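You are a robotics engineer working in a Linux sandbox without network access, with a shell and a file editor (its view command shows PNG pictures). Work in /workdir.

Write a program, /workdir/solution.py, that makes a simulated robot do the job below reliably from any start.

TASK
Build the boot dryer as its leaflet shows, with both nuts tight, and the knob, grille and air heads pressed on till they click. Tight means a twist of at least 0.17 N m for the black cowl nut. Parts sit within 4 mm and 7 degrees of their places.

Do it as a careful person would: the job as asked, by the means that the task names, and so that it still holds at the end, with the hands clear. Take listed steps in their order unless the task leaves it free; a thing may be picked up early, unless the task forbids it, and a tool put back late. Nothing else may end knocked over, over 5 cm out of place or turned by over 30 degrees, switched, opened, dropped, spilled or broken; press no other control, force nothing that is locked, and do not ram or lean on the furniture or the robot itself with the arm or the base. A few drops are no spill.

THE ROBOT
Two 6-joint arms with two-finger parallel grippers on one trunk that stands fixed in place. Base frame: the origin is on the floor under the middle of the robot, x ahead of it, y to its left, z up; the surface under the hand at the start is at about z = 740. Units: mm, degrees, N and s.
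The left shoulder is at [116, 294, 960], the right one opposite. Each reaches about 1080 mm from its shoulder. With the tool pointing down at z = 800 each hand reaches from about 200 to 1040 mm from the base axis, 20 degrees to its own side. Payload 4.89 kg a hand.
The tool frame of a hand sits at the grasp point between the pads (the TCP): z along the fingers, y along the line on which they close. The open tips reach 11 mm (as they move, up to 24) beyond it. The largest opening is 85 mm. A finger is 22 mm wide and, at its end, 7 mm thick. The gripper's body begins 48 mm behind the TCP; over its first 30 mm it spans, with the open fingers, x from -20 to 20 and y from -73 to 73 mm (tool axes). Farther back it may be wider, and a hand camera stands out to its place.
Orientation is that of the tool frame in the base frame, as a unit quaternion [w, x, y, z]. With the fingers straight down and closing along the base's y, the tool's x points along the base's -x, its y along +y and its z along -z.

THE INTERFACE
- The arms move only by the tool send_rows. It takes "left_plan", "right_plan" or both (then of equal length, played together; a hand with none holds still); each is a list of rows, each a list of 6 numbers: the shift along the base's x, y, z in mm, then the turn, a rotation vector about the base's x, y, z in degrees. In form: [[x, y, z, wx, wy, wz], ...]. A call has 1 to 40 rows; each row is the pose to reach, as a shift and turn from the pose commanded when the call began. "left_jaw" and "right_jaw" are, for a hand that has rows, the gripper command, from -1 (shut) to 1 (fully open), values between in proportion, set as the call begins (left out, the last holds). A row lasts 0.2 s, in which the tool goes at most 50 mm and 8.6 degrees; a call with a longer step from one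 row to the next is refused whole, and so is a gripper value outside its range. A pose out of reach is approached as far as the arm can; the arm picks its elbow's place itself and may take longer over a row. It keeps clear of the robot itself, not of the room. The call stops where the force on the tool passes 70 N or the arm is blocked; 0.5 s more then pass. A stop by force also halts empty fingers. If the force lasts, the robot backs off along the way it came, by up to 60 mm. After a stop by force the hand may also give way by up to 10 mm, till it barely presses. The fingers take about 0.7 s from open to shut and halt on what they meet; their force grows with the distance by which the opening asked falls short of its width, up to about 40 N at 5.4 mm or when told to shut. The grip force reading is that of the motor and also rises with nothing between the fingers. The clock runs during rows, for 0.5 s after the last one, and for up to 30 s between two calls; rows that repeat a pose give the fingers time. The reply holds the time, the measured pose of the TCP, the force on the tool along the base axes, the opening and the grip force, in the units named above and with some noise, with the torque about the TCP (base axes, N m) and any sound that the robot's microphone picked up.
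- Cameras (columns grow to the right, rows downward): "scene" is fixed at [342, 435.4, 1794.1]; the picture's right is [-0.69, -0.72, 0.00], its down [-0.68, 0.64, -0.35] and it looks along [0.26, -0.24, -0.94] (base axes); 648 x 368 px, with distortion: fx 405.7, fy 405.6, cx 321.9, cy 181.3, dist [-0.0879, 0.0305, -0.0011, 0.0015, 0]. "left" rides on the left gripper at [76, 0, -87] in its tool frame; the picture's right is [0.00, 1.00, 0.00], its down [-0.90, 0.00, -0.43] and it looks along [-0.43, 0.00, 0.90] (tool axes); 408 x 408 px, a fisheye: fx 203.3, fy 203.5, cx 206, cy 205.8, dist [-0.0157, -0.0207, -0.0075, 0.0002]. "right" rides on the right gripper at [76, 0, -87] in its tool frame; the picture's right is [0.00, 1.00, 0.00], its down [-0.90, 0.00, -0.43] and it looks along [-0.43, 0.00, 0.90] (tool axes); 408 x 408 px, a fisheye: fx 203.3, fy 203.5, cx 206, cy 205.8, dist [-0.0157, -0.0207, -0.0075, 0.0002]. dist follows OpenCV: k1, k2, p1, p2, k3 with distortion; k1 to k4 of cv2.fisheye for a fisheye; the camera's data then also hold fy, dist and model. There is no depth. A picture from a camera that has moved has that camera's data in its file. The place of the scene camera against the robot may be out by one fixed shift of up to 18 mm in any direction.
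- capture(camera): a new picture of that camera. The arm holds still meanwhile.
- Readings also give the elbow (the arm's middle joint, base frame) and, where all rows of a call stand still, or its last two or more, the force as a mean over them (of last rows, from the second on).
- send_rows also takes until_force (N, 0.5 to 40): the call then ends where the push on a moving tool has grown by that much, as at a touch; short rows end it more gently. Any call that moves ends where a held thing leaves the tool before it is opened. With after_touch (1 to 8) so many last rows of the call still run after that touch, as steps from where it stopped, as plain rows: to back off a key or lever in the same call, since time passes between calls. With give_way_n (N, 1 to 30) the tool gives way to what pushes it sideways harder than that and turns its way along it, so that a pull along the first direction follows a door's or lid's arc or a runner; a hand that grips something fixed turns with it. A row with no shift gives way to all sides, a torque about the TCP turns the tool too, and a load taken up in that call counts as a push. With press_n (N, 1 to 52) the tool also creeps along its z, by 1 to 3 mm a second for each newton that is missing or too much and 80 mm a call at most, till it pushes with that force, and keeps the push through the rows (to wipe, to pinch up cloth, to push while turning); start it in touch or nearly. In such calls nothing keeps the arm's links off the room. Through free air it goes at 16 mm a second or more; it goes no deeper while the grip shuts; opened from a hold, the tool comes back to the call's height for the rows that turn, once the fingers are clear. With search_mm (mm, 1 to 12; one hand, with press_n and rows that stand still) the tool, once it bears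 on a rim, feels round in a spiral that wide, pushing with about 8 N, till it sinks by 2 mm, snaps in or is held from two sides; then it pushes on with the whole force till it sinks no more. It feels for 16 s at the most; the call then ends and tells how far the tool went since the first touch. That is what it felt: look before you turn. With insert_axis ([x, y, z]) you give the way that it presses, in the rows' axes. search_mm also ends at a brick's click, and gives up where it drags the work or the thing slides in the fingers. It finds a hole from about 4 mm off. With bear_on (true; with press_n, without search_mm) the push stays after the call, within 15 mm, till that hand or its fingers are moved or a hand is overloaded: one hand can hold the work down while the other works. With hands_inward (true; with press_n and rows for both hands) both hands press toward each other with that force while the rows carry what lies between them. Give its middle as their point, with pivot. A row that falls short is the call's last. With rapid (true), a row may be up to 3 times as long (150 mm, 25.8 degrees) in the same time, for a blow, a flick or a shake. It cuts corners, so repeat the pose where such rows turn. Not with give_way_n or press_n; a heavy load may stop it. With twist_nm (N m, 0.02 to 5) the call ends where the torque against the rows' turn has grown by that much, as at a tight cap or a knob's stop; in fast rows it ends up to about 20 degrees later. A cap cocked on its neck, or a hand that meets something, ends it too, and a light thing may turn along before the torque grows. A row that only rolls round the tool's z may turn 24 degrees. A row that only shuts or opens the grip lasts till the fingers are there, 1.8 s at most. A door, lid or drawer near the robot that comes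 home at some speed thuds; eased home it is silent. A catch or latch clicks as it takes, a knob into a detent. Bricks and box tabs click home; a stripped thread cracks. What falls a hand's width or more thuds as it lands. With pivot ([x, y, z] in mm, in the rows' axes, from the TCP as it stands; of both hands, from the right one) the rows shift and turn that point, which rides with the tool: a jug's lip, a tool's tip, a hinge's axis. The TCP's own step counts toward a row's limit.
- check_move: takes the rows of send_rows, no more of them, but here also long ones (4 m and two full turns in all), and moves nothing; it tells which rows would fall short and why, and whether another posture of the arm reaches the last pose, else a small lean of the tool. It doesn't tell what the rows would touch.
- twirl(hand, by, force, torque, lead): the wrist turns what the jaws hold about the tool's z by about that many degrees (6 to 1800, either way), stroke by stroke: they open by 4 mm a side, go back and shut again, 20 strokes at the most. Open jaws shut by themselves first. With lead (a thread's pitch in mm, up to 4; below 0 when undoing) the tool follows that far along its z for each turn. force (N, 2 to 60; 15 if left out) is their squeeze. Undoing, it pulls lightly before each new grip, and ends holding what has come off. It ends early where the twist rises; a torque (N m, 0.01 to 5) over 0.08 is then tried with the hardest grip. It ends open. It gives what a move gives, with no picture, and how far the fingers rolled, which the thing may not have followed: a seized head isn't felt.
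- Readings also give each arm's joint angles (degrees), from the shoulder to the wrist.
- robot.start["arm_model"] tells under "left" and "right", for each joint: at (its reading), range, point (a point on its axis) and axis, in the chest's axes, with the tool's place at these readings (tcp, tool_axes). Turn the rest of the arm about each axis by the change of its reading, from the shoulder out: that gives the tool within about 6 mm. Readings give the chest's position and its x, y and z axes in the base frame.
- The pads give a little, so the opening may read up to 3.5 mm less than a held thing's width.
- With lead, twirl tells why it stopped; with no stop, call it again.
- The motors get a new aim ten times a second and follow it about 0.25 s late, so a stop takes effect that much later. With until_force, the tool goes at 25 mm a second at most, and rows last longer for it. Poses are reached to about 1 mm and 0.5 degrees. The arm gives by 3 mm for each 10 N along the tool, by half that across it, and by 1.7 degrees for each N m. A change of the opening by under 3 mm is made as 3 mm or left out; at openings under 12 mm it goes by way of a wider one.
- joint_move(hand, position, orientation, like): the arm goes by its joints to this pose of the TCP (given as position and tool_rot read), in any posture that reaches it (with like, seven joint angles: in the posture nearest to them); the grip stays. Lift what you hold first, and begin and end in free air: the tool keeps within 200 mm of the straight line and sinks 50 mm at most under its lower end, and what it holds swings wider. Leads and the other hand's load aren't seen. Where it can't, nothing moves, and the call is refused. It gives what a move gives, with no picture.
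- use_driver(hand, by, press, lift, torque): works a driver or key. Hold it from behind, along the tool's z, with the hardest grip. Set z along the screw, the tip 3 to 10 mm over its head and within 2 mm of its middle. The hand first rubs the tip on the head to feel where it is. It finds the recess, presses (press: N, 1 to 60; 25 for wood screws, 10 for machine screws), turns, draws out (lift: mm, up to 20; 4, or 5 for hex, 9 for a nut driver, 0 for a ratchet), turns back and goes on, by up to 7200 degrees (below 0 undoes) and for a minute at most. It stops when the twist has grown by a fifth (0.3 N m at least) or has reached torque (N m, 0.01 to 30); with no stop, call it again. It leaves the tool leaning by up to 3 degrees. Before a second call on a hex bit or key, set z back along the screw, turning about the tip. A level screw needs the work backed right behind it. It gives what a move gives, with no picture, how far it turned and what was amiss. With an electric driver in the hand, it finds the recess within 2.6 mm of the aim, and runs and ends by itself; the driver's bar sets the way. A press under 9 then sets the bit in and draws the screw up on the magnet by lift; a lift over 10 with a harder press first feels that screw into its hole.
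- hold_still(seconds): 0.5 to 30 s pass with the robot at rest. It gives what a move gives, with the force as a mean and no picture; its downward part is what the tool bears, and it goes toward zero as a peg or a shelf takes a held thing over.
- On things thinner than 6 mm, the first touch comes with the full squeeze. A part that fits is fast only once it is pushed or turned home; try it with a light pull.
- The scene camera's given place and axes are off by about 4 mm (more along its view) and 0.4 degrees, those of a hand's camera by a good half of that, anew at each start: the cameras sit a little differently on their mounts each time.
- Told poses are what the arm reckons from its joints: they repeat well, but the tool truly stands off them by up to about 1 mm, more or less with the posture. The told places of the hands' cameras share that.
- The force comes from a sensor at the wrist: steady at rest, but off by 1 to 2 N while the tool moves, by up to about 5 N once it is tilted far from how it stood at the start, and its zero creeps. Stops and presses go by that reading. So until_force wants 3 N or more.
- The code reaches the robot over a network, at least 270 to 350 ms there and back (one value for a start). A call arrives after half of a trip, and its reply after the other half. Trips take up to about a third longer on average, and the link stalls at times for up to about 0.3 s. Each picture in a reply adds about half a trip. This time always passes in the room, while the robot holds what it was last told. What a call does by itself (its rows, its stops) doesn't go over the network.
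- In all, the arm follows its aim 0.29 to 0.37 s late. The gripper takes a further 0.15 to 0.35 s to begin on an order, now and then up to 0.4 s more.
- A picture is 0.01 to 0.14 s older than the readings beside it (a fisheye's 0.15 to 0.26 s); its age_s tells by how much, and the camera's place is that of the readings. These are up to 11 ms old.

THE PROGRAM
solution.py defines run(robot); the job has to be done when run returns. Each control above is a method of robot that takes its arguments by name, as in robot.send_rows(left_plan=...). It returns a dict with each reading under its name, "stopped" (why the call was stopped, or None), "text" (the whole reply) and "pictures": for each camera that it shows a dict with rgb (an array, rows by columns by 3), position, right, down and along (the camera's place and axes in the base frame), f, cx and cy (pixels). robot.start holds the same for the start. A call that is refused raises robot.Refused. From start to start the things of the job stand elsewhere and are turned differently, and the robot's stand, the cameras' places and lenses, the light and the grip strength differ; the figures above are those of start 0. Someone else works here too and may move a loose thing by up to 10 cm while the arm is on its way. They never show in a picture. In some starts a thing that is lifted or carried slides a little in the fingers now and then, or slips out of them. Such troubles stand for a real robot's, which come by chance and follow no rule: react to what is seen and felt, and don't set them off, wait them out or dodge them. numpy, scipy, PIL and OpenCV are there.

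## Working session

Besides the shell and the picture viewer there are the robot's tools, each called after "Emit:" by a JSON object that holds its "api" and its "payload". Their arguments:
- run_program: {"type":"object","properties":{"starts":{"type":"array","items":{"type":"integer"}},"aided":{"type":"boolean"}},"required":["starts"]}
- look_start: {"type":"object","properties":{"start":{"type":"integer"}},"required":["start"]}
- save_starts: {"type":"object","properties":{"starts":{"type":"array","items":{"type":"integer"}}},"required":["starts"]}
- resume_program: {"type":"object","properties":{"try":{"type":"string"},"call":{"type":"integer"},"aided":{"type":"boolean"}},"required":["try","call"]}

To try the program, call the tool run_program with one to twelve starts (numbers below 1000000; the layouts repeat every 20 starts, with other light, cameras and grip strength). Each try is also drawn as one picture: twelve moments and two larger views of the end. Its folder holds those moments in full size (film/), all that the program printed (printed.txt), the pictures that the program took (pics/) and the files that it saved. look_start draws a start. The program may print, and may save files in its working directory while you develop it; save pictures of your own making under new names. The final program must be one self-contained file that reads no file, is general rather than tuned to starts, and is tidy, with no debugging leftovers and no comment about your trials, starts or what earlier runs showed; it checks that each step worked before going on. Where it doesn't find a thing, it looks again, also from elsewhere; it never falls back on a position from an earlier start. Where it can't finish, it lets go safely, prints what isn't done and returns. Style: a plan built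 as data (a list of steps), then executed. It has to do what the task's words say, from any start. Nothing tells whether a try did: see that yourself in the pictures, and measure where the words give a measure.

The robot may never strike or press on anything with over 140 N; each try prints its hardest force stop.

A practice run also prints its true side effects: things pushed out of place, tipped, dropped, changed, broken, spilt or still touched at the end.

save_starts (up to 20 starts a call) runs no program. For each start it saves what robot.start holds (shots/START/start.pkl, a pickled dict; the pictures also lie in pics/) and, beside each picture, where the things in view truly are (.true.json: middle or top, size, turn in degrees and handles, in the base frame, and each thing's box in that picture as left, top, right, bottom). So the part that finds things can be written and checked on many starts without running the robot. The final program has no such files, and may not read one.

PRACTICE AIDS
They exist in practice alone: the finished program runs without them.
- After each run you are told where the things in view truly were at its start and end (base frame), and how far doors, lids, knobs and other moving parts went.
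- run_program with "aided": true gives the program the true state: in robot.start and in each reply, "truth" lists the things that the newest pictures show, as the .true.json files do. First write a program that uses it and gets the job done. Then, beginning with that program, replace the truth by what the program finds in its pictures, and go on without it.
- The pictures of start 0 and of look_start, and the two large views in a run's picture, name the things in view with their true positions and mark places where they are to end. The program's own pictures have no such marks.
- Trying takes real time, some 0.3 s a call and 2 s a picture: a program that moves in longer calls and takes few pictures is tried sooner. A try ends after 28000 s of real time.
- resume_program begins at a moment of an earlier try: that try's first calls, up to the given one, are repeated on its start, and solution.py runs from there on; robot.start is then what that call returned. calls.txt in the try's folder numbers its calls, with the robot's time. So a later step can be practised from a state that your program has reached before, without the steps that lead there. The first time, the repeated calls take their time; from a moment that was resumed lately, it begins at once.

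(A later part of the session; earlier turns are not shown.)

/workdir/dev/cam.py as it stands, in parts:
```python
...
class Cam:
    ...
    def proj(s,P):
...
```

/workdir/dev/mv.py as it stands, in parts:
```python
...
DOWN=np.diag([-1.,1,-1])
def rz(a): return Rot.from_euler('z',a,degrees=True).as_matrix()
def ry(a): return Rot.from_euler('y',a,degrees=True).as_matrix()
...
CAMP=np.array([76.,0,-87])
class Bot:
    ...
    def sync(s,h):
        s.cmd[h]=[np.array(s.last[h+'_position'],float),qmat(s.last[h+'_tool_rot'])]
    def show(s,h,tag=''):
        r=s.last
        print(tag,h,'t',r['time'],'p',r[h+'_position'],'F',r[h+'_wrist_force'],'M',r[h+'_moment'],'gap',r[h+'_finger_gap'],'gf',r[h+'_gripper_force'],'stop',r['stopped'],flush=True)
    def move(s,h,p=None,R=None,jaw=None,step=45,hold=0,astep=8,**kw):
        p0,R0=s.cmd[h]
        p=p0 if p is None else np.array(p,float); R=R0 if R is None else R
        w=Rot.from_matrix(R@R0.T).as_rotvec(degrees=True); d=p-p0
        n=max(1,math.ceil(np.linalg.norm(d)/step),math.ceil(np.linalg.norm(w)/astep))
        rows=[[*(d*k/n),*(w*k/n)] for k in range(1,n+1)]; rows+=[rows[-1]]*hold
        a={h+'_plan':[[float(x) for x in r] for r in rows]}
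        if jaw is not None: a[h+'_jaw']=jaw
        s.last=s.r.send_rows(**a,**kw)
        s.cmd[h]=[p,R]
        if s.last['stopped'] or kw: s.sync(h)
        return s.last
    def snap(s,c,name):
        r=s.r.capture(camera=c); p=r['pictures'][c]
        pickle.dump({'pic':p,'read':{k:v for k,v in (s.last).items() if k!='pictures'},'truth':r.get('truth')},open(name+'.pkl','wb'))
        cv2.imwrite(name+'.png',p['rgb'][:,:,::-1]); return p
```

View /tmp/b.png

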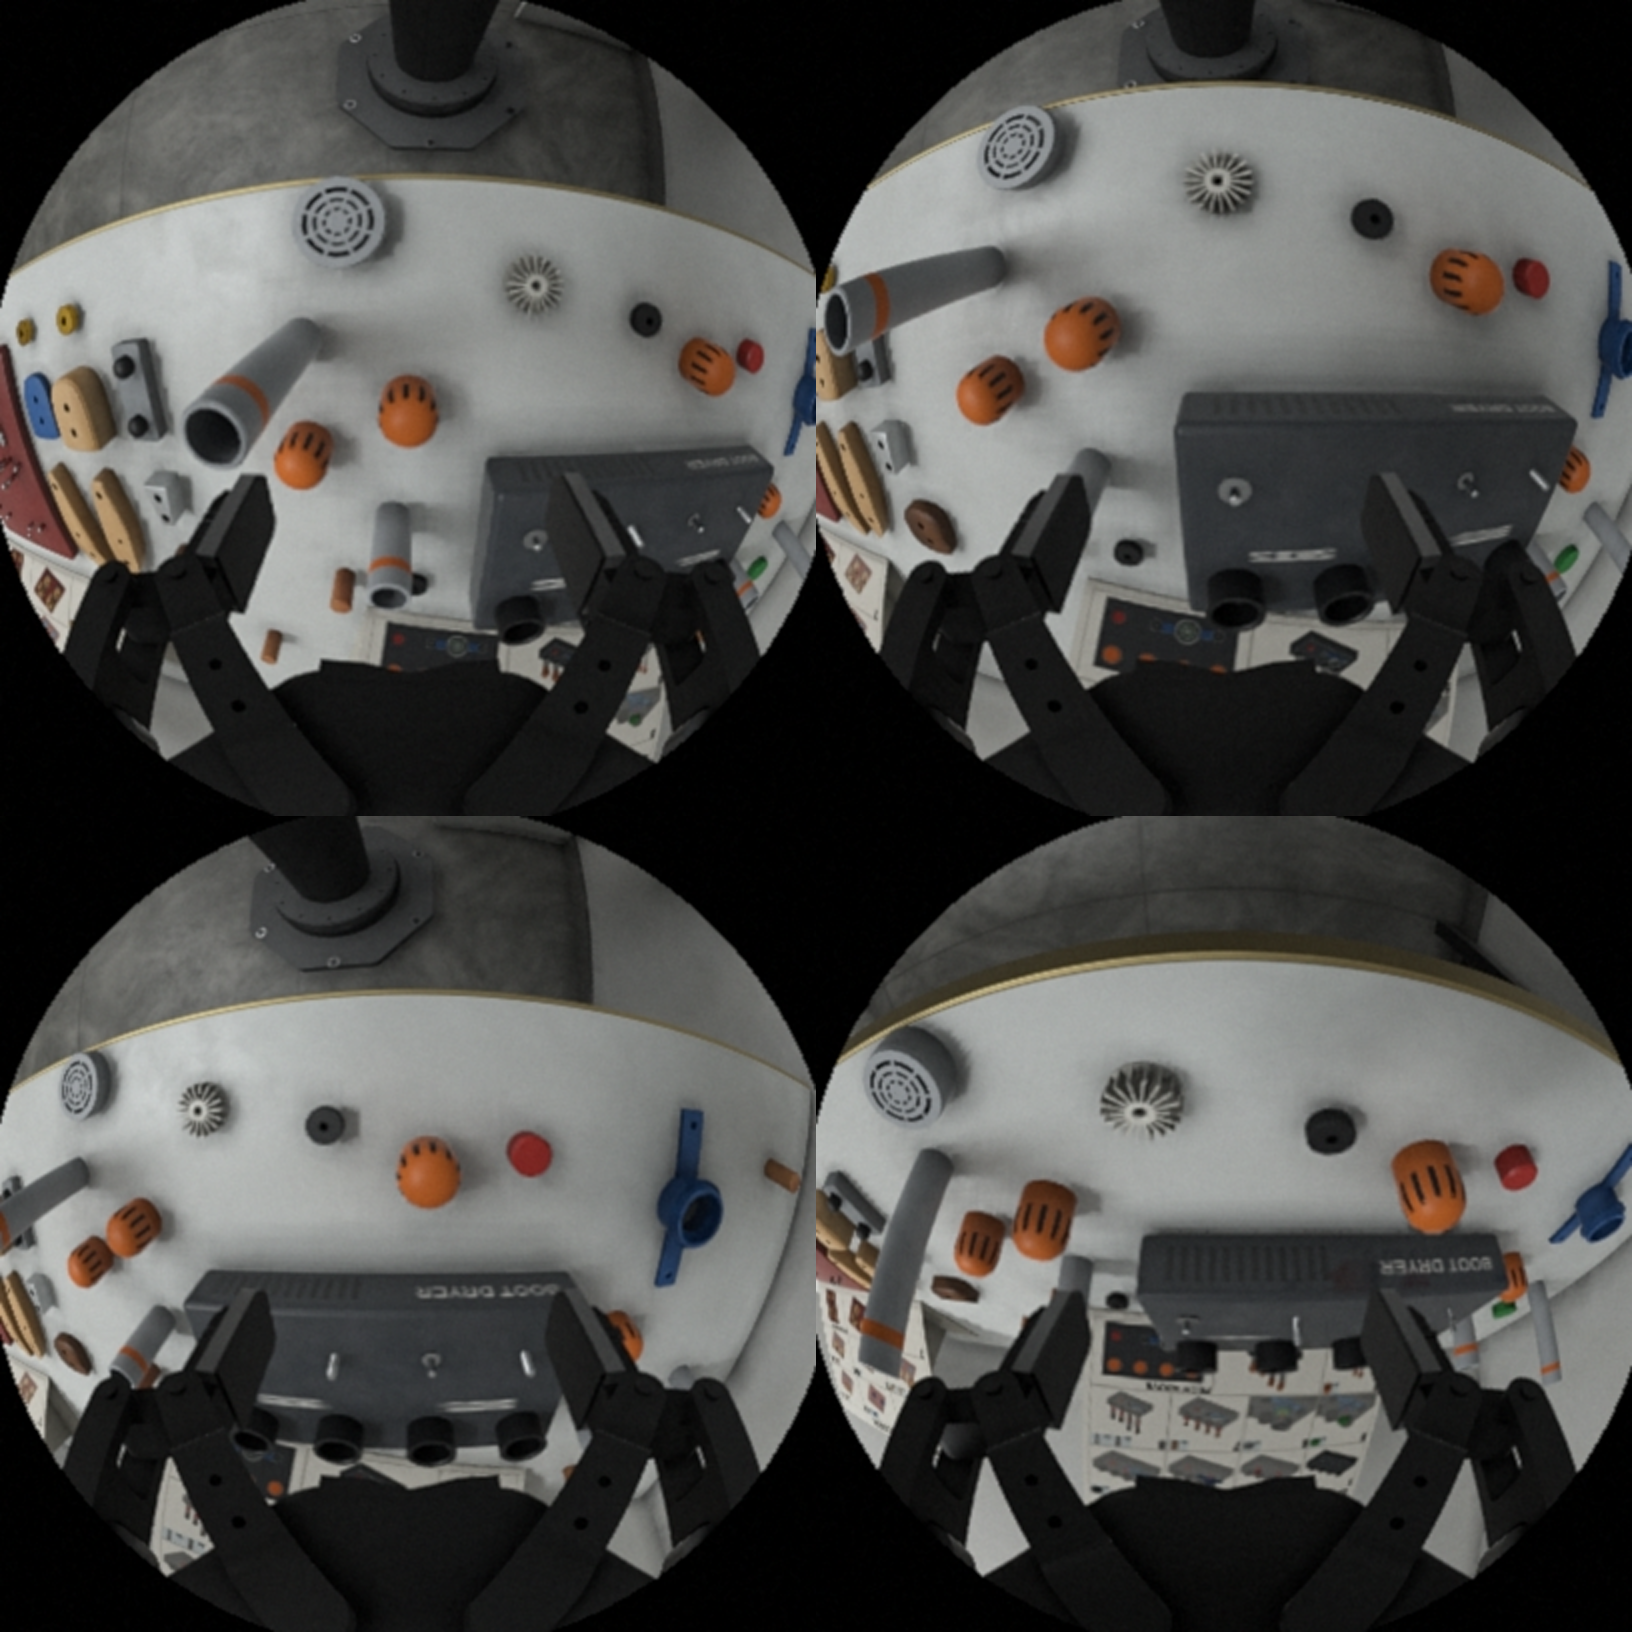

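View /workdir/runs/003_start0/film.png

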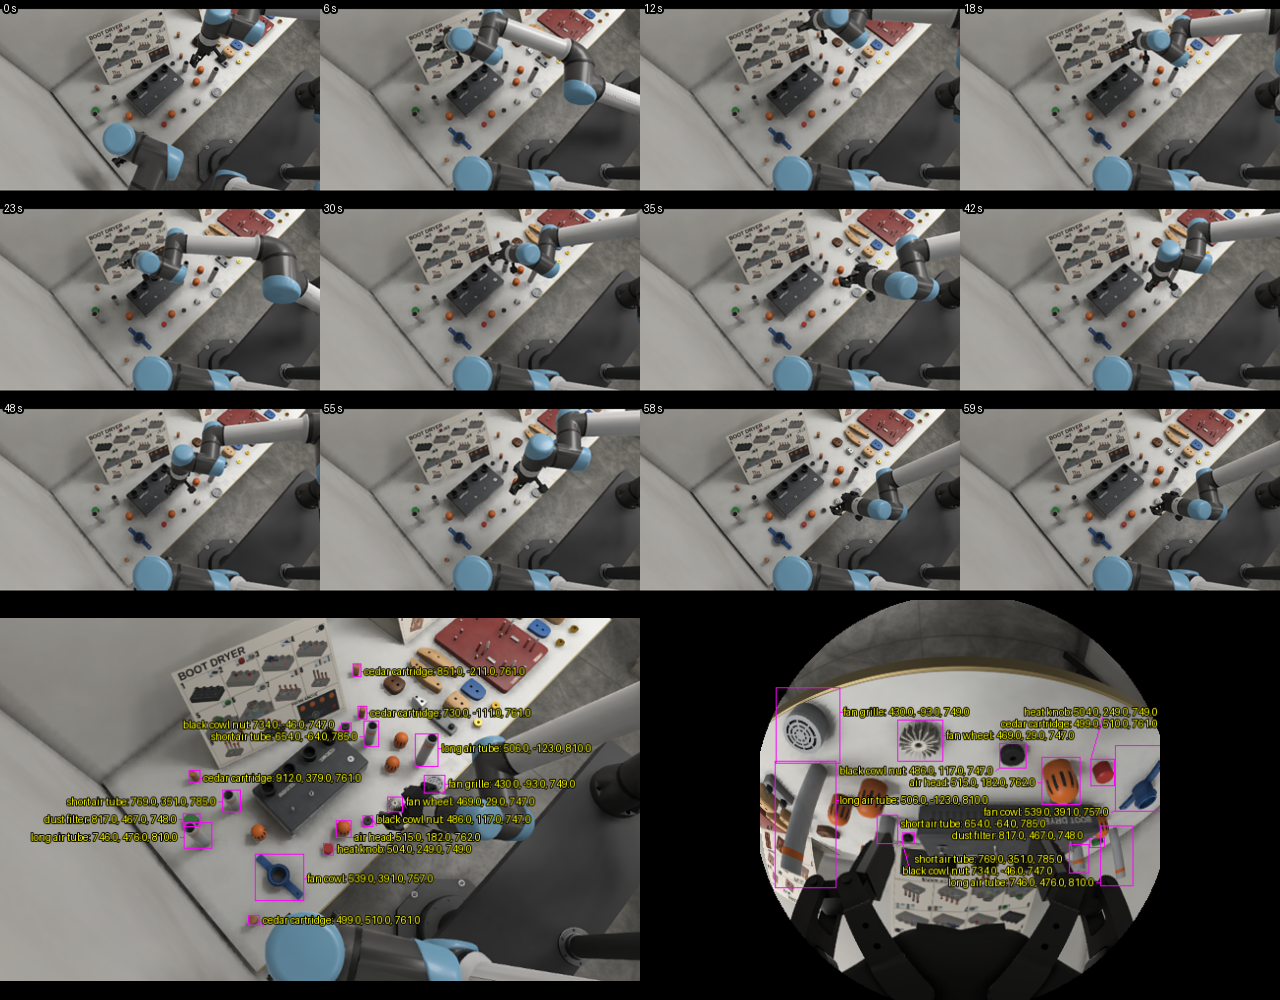

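```bash
cd /workdir/dev; cat > kin.py <<'EOF'
import numpy as np
from scipy.spatial.transform import Rotation as Rot
class Kin:
    def __init__(s,m,chest):
        k=[i for i,a in enumerate(m['axis']) if np.linalg.norm(a)>.5]; s.k=k
        s.at=np.array(m['at'])[k]; s.lim=np.array(m['range'])[k]; s.pt=np.array(m['point'])[k]+chest
        s.ax=np.array(m['axis'])[k]; s.ax/=np.linalg.norm(s.ax,axis=1,keepdims=True)
        s.tcp=np.array(m['tcp'])+chest; s.R=np.array(m['tool_axes']).T
    def fk(s,q):
        R=np.eye(3);t=np.zeros(3);P=[];A=[]
        for p,a,d in zip(s.pt,s.ax,np.radians(q-s.at)):
            P.append(R@p+t);A.append(R@a)
            r=Rot.from_rotvec(a*d).as_matrix(); t=R@(p-r@p)+t; R=R@r
        return R@s.tcp+t,R@s.R,np.array(P),np.array(A)
    def ik(s,p,R,q=None):
        q=s.at.copy() if q is None else q.copy()
        for i in range(60):
            t,M,P,A=s.fk(q); e=np.r_[p-t,200*Rot.from_matrix(R@M.T).as_rotvec()]
            if np.linalg.norm(e)<.1: return q
            J=np.r_[np.cross(A,t-P).T,200*A.T]; d=np.degrees(np.linalg.solve(J.T@J+100*np.eye(6),J.T@e))
            q=np.clip(q+d*min(1,15/abs(d).max()),*s.lim.T)
        return None
EOF
python3 -c "
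import pickle
from kin import *
from mv import *
d=pickle.load(open('../shots/0/start.pkl','rb'))
for h in ['left','right']:
  K=Kin(d['arm_model'][h],np.array(d['chest position']))
  print(np.round(np.diff(np.r_[K.pt,[K.tcp]],axis=0)), np.linalg.norm(np.diff(np.r_[K.pt,[K.tcp]],axis=0),axis=1))
  for z in (760,900,1000):
    out=[]
    for r in range(100,1000,10):
      if K.ik(np.array([60+r,K.pt[0,1],z]),DOWN) is not None: out.append(r)
    print(h,z,min(out),max(out))
"
python3 - <<'EOF'
import re
s=open('mv.py').read()
s=s.replace("if s.last['stopped'] or kw: s.sync(h)","if s.last['stopped'] or kw or np.linalg.norm(p-s.last[h+'_position'])>4:\n            if not kw: print('SHORT',h,p,s.last[h+'_position'],s.last['stopped'])\n            s.sync(h)")
s+='''    def view(s,h,target,dist,az,el,name,up=0):
        """camera at dist from target, seen from azimuth az (0: from the robot), el from vertical"""
        R=rz(az)@ry(-(el-25.5+up))@DOWN
        d=rz(az)@ry(-el)@np.array([0,0,-1.])
        p=np.array(target)-d*dist-R@CAMP
        s.move(h,p,R,hold=2); s.show(h,name); s.snap(h,name)
'''
open('mv.py','w').write(s)
EOF
cat > e2.py <<'EOF'
def run(robot):
    b=Bot(robot)
    b.move('right',[450,-350,1100])
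    b.move('left',[640,140,1000])
    k=0
    for y,az in ((244,0),(175,0),(106,0),(23,0)):
        b.move('left',[690,y,850],DOWN,hold=2); b.show('left'); b.snap('left',f'a{k}'); k+=1
    for y in (26,102,177,253):
        b.move('left',[780,y-10,880],DOWN,hold=2); b.show('left'); b.snap('left',f'a{k}'); k+=1
    b.move('left',[680,140,950],DOWN)
    for az in (0,60,120,180,120,0,-60,-120,-60,0):
        b.move('left',[680,140,950],rz(az)@DOWN,hold=2); b.show('left'); b.snap('left',f'a{k}'); k+=1
    for y in (244,175,106,23):
        b.move('left',[655,y+10,840],ry(-40)@DOWN,hold=2); b.show('left'); b.snap('left',f'a{k}'); k+=1
    b.move('left',[600,100,950],DOWN)
    for n,p in (('wheel',[469,29]),('nut',[486,117]),('head',[515,182]),('knob',[504,249]),('cowl',[539,391])):
        b.move('left',[p[0]+50,p[1],860],DOWN); 
        b.move('left',[p[0]+50,p[1],810],DOWN,hold=2); b.snap('left',n+'0')
        b.move('left',[p[0]+35,p[1],805],ry(-35)@DOWN,hold=2); b.snap('left',n+'1')
        b.move('left',[p[0]+50,p[1],860],DOWN)
    b.move('left',[539,391+50,860],rz(90)@DOWN)
    b.move('left',[539,391+50,810],rz(90)@DOWN,hold=2); b.snap('left','cowl2')
    b.move('left',[539,391+35,805],rz(90)@ry(-35)@DOWN,hold=2); b.snap('left','cowl3')
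    b.move('left',[539,391+50,900],rz(90)@DOWN)
    b.move('left',[500,420,1000],DOWN)
    b.move('right',[480,-93,1000],DOWN)
    b.move('right',[430,-93+50,950],rz(90)@DOWN)
    b.move('right',[430,-93+50,900],rz(90)@DOWN,hold=2); b.snap('right','grille0')
    b.move('right',[430,-93+50,950],rz(0)@DOWN)
    b.move('right',[430,-93+50,800],rz(0)@DOWN,hold=2); b.snap('right','grille1')
EOF
cat mv.py e2.py > ../solution.py
```

```text
[[  56. -126.    0.]
 [-144.   80.  413.]
 [ 349.  154.  -90.]
 [  51. -116.    0.]
 [  91.   40. -100.]
 [  -0.    0. -142.]] [137.99655793 444.71107474 391.91811645 126.97984092 141.45684854
 142.10031668]
left 760 250 920
left 900 140 900
left 1000 140 870
[[ -60.  124.    0.]
 [ 185.  -56.  400.]
 [ 340.  165. -102.]
 [ -56.  114.    0.]
 [  90.   44. -100.]
 [   0.    0. -142.]] [138.01800607 444.71740465 391.95987039 126.97200479 141.40215698
 142.00091549]
right 760 250 920
right 900 140 900
right 1000 140 870
```

Emit:
{"api": "run_program", "payload": {"starts": [0]}}

```text
start 0: the program ran to its end; ended at 146 s after 92 calls; force stops 0; side effects: none; picture: runs/004_start0/film.png
truly, at the start (base frame, mm): fan wheel middle [469.0, 29.0, 747.0], turned -73.0 degrees; fan cowl middle [539.0, 391.0, 757.0], turned 4.0 degrees; dust filter middle [817.0, 467.0, 748.0], turned 79.0 degrees; cedar cartridge middle [499.0, 510.0, 761.0], turned 33.0 degrees; long air tube middle [746.0, 476.0, 810.0], turned -175.0 degrees; cedar cartridge middle [851.0, -211.0, 761.0], turned -33.0 degrees; long air tube middle [506.0, -123.0, 810.0], turned -129.0 degrees; cedar cartridge middle [912.0, 379.0, 761.0], turned 115.0 degrees; short air tube middle [769.0, 351.0, 785.0], turned 112.0 degrees; cedar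 cartridge middle [730.0, -111.0, 761.0], turned -101.0 degrees; short air tube middle [654.0, -64.0, 785.0], turned 167.0 degrees; fan grille middle [430.0, -93.0, 749.0], turned -112.0 degrees; heat knob middle [504.0, 249.0, 749.0], turned 53.0 degrees; black cowl nut middle [486.0, 117.0, 747.0], turned 89.0 degrees; black cowl nut middle [734.0, -46.0, 747.0], turned 54.0 degrees; air head middle [515.0, 182.0, 762.0], turned -162.0 degrees
truly, at the end (base frame, mm): fan wheel middle [469.0, 29.0, 747.0], turned -73.0 degrees; fan cowl middle [539.0, 391.0, 757.0], turned 4.0 degrees; dust filter middle [817.0, 467.0, 748.0], turned 79.0 degrees; cedar cartridge middle [499.0, 510.0, 761.0], turned 33.0 degrees; long air tube middle [746.0, 476.0, 810.0], turned -175.0 degrees; cedar cartridge middle [851.0, -211.0, 761.0], turned -33.0 degrees; long air tube middle [506.0, -123.0, 810.0], turned -129.0 degrees; cedar cartridge middle [912.0, 379.0, 761.0], turned 115.0 degrees; short air tube middle [769.0, 351.0, 785.0], turned 112.0 degrees; cedar cartridge middle [730.0, -111.0, 761.0], turned -101.0 degrees; short air tube middle [654.0, -64.0, 785.0], turned 167.0 degrees; fan grille middle [430.0, -93.0, 749.0], turned -112.0 degrees; heat knob middle [504.0, 249.0, 749.0], turned 53.0 degrees; black cowl nut middle [486.0, 117.0, 747.0], turned 89.0 degrees; black cowl nut middle [734.0, -46.0, 747.0], turned 54.0 degrees; air head middle [515.0, 182.0, 762.0], turned -162.0 degrees
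 left t 7.7 p [689.9, 244.0, 849.9] F [0.0, 0.0, 0.0] M [0.0, 0.0, 0.02] gap 85.1 gf 0.0 stop None
 left t 10.0 p [689.4, 174.7, 849.5] F [0.2, 0.4, -0.1] M [-0.06, 0.03, -0.03] gap 85.1 gf 0.0 stop None
 left t 12.4 p [689.6, 105.5, 849.9] F [0.2, 0.4, 0.1] M [-0.05, 0.04, 0.0] gap 85.1 gf 0.0 stop None
 left t 14.7 p [689.7, 22.7, 849.9] F [-0.2, 0.2, -0.4] M [-0.03, -0.03, 0.0] gap 85.1 gf 0.0 stop None
 left t 17.2 p [779.6, 16.0, 879.5] F [-0.3, -0.3, -0.4] M [0.03, -0.04, -0.01] gap 85.1 gf 0.1 stop None
 left t 19.6 p [780.0, 91.8, 879.6] F [0.3, -0.6, 0.0] M [0.1, 0.04, 0.0] gap 85.1 gf 0.1 stop None
 left t 21.8 p [779.6, 167.2, 879.6] F [0.2, -0.3, -0.3] M [0.04, 0.01, 0.0] gap 85.1 gf 0.1 stop None
 left t 24.2 p [780.2, 243.3, 879.9] F [0.1, -0.3, -0.1] M [0.05, 0.02, 0.0] gap 85.1 gf 0.1 stop None
 left t 28.1 p [680.0, 139.8, 949.9] F [0.3, -0.2, -0.2] M [0.02, 0.06, -0.01] gap 85.1 gf 0.0 stop None
 left t 31.6 p [680.0, 139.7, 950.1] F [0.5, 0.2, 0.1] M [-0.05, 0.06, 0.0] gap 85.1 gf 0.2 stop None
 left t 35.1 p [680.0, 139.6, 950.2] F [0.2, 0.0, 0.0] M [0.01, 0.05, 0.0] gap 85.1 gf 0.0 stop None
 left t 38.1 p [680.8, 143.0, 950.4] F [0.2, -0.3, -0.2] M [0.04, 0.04, -0.01] gap 85.1 gf 0.0 stop None
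 left t 41.6 p [680.6, 142.6, 949.9] F [0.1, 0.0, -0.2] M [-0.01, 0.02, -0.01] gap 85.1 gf 0.0 stop None
 left t 46.5 p [680.5, 142.5, 950.2] F [0.2, -0.3, 0.2] M [0.04, 0.03, 0.0] gap 85.1 gf 0.1 stop None
 left t 50.1 p [680.5, 142.6, 950.3] F [0.3, -0.1, -0.1] M [0.01, 0.04, 0.0] gap 85.1 gf 0.0 stop None
 left t 53.6 p [680.6, 142.5, 950.4] F [0.3, -0.1, 0.0] M [0.01, 0.04, -0.01] gap 85.1 gf 0.2 stop None
 left t 57.1 p [680.5, 142.5, 950.3] F [0.5, 0.0, 0.2] M [-0.01, 0.07, -0.01] gap 85.1 gf 0.1 stop None
 left t 60.7 p [680.5, 142.4, 949.7] F [0.2, 0.1, 0.1] M [-0.02, 0.02, 0.01] gap 85.1 gf 0.0 stop None
 left t 63.6 p [655.3, 256.9, 839.8] F [-0.8, 1.1, 0.8] M [-0.18, -0.04, -0.05] gap 85.1 gf 0.0 stop None
 left t 65.9 p [655.5, 188.0, 839.9] F [-0.7, 1.4, 0.8] M [-0.21, -0.02, -0.11] gap 85.1 gf 0.1 stop None
 left t 68.2 p [655.5, 118.2, 840.1] F [-0.7, 1.6, 0.6] M [-0.22, -0.05, -0.09] gap 85.1 gf 0.0 stop None
 left t 70.5 p [655.4, 35.4, 839.9] F [-0.7, 1.5, 1.2] M [-0.21, 0.03, -0.1] gap 85.1 gf 0.0 stop None
```

```bash
cd /workdir/dev; cat >> cam.py <<'EOF'
import pickle,json
def load(path):
    if path.endswith('.pkl'):
        d=pickle.load(open(path,'rb')); c=Cam(d['pic']); c.read=d['read']; c.truth=d.get('truth'); return c
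    p=json.load(open(path[:-4]+'.json')); p['rgb']=cv2.imread(path)[:,:,::-1].copy(); return Cam(p)
def ortho(c,cen,half,res,ax=None,gain=1.,gamma=1.):
    """plane view; default horizontal plane, x up, y left"""
    u,v=ax if ax is not None else (np.array([0,-1.,0]),np.array([-1.,0,0]))
    hx,hy=half if hasattr(half,'__len__') else (half,half)
    a=np.arange(-hx,hx,res); b=np.arange(-hy,hy,res)
    P=np.array(cen,float)+a[None,:,None]*u+b[:,None,None]*v
    m=c.proj(P).astype(np.float32)
    im=cv2.remap(c.rgb,m[...,0],m[...,1],cv2.INTER_CUBIC)
    return np.clip(255*(im*gain/255.)**gamma,0,255).astype(np.uint8)[:,:,::-1].copy()
def facing(c,cen,half,res,**k):
    d=np.array(cen)-c.pos; d/=np.linalg.norm(d); u=np.cross(d,[0,0,1.]); u/=np.linalg.norm(u); v=np.cross(d,u)
    return ortho(c,cen,half,res,(u,v),**k)
def tile(ims,n,path):
    h=max(i.shape[0] for i in ims); w=max(i.shape[1] for i in ims)
    out=np.zeros((h*((len(ims)+n-1)//n),w*n,3),np.uint8)
    for k,i in enumerate(ims): out[k//n*h:k//n*h+i.shape[0],k%n*w:k%n*w+i.shape[1]]=i
    cv2.imwrite(path,out)
EOF
python3 -c "
from cam import *
D='../runs/004_start0/'
ims=[]
for n,p in (('wheel',[469,29,747]),('nut',[486,117,747]),('head',[515,182,762]),('knob',[504,249,749])):
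    for k in (0,1): ims.append(facing(load(D+f'{n}{k}.pkl'),p,35,.175,gamma=.6))
for k in (0,1): ims.append(facing(load(D+f'grille{k}.pkl'),[430,-93,749],35,.175,gamma=.6))
for k in (0,1): ims.append(facing(load(D+f'cowl{k}.pkl'),[539,391,757],50,.25,gamma=.6))
tile(ims,4,'/tmp/a.png')
ims=[facing(load(D+f'cowl{k}.pkl'),[539,391,757],(90,45),.2,gamma=.6) for k in (2,3)]
tile(ims,2,'/tmp/b.png')
for k in range(8,18): print(load(D+f'a{k}.pkl').read['left_joint angles'])
"
```

```text
[13.0, 28.4, 0.0, 82.8, 111.1, 90.0, 13.0]
[13.0, 28.4, 0.0, 82.8, 111.0, 90.0, 72.9]
[13.0, 28.4, 0.0, 82.7, 111.0, 90.0, 133.0]
[12.6, 28.3, 0.0, 82.9, 111.1, 89.9, 175.4]
[12.7, 28.3, 0.0, 82.9, 111.0, 90.0, 115.7]
[12.8, 28.3, 0.0, 83.0, 111.3, 90.3, -4.2]
[12.7, 28.2, 0.0, 83.2, 111.6, 90.1, -64.5]
[12.7, 28.2, 0.0, 83.1, 111.4, 89.8, -124.4]
[12.8, 28.2, 0.0, 83.2, 111.6, 90.1, -64.3]
[12.9, 28.3, 0.0, 83.0, 111.4, 90.4, -4.5]
```

View /tmp/a.png

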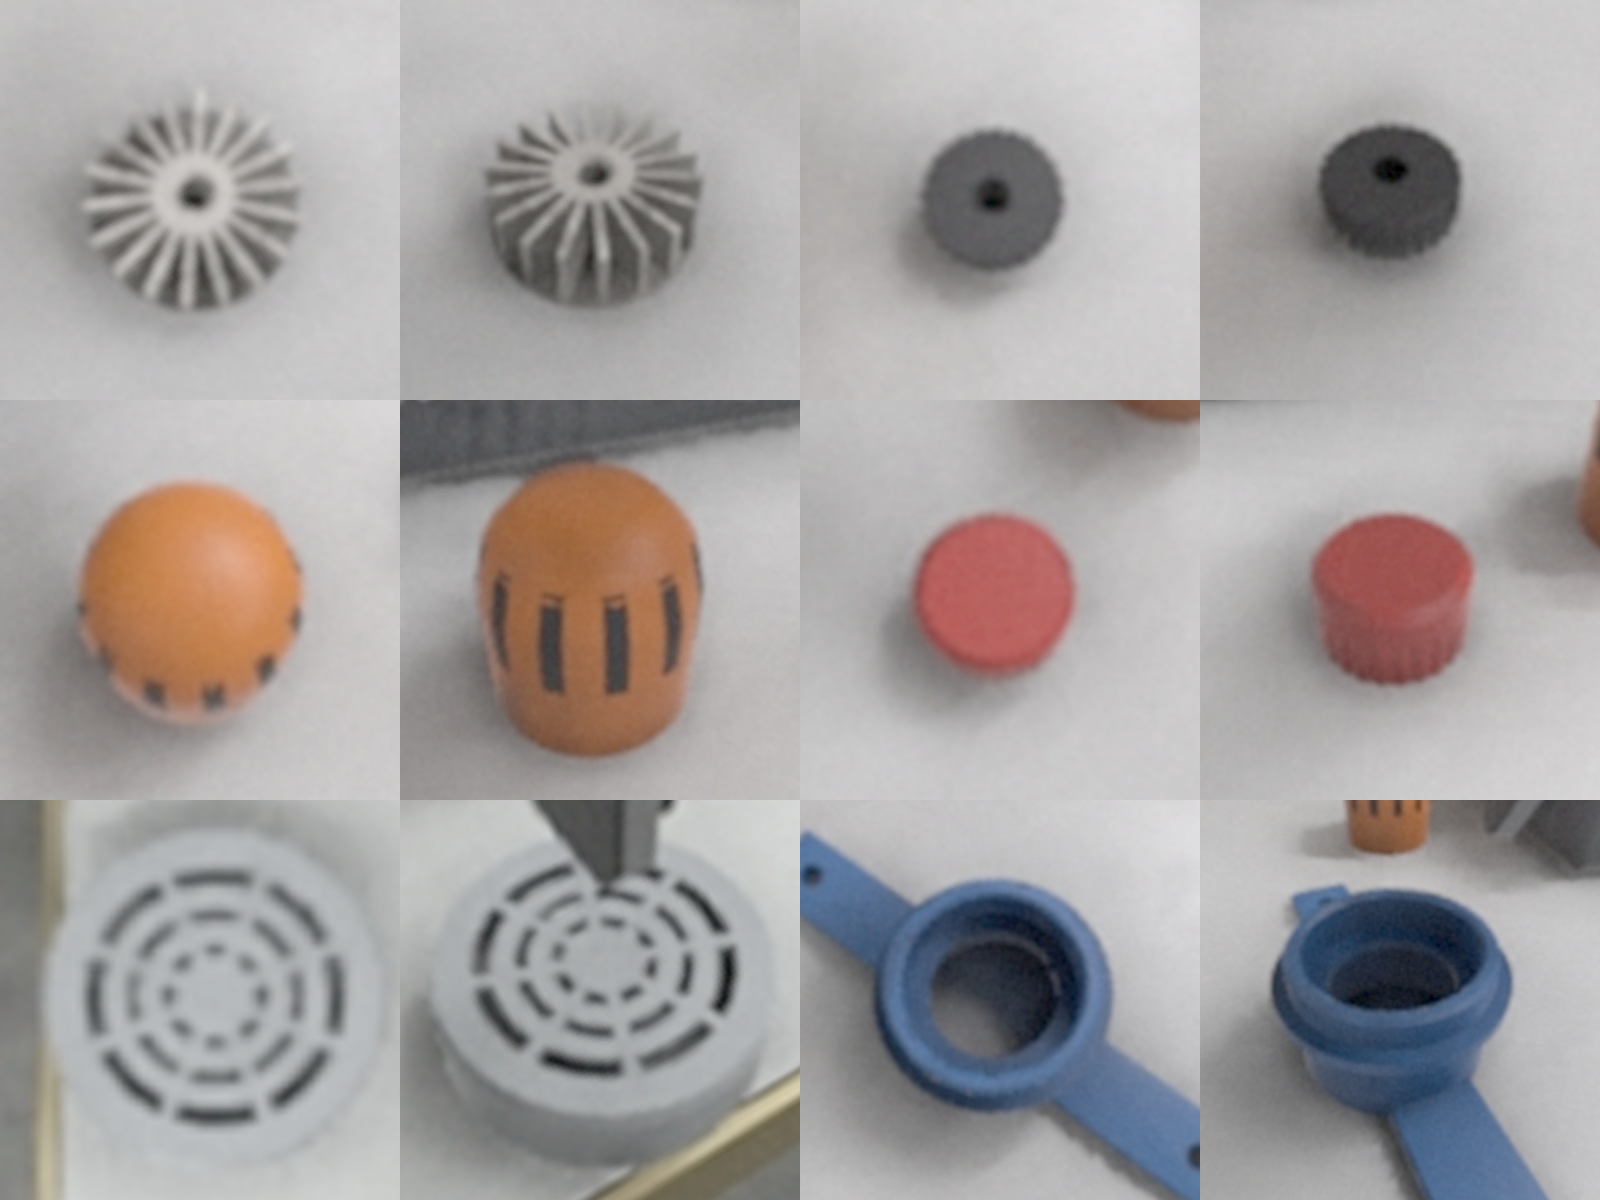

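View /tmp/b.png

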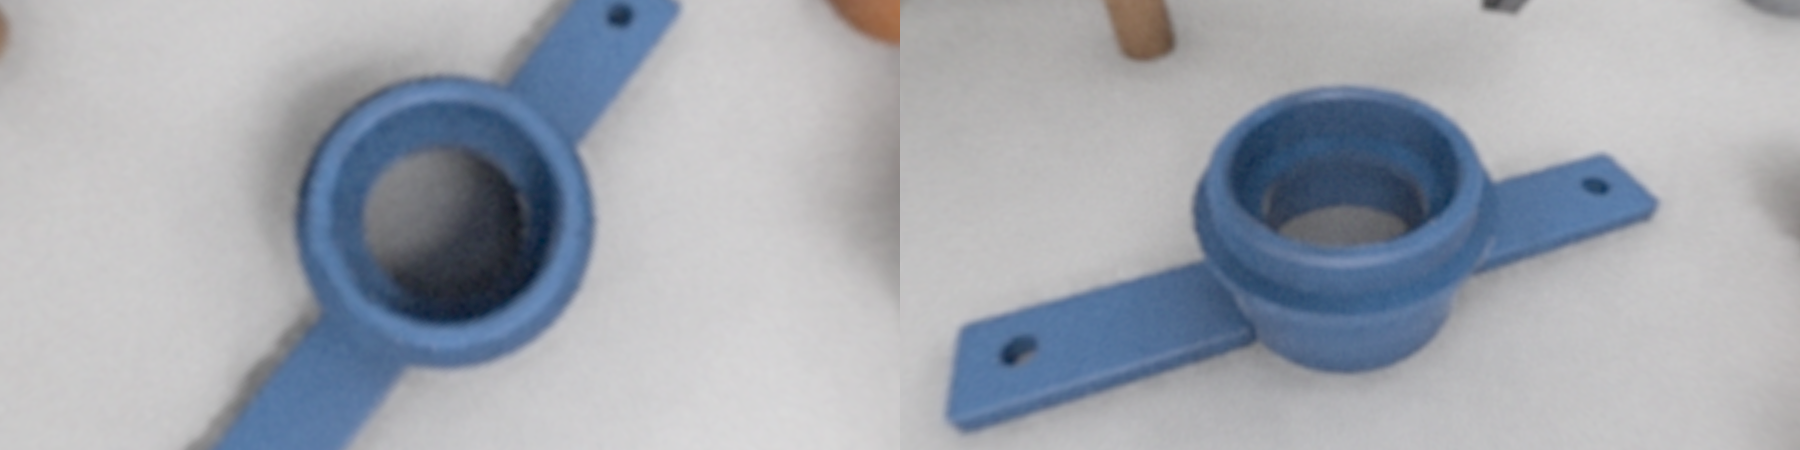

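```bash
cd /workdir/dev; python3 -c "
from cam import *
D='../runs/004_start0/'
ims=[]
for k,y in zip(range(18,22),(244,175,106,23)): ims.append(facing(load(D+f'a{k}.pkl'),[642,y,790],25,.125,gamma=.5))
for k,y in zip(range(0,4),(244,175,106,23)): ims.append(facing(load(D+f'a{k}.pkl'),[642,y,790],25,.125,gamma=.5))
for k,y in zip(range(4,8),(26,102,177,253)): ims.append(facing(load(D+f'a{k}.pkl'),[722,y,800],35,.175,gamma=.5,gain=2))
tile(ims,4,'/tmp/a.png')
ims=[ortho(load(D+f'a{k}.pkl'),[680,140,780],(180,110),.45,gamma=.5) for k in (8,9,10,11,14,15)]
tile(ims,2,'/tmp/b.png')
"
```

```text
(no output)
```

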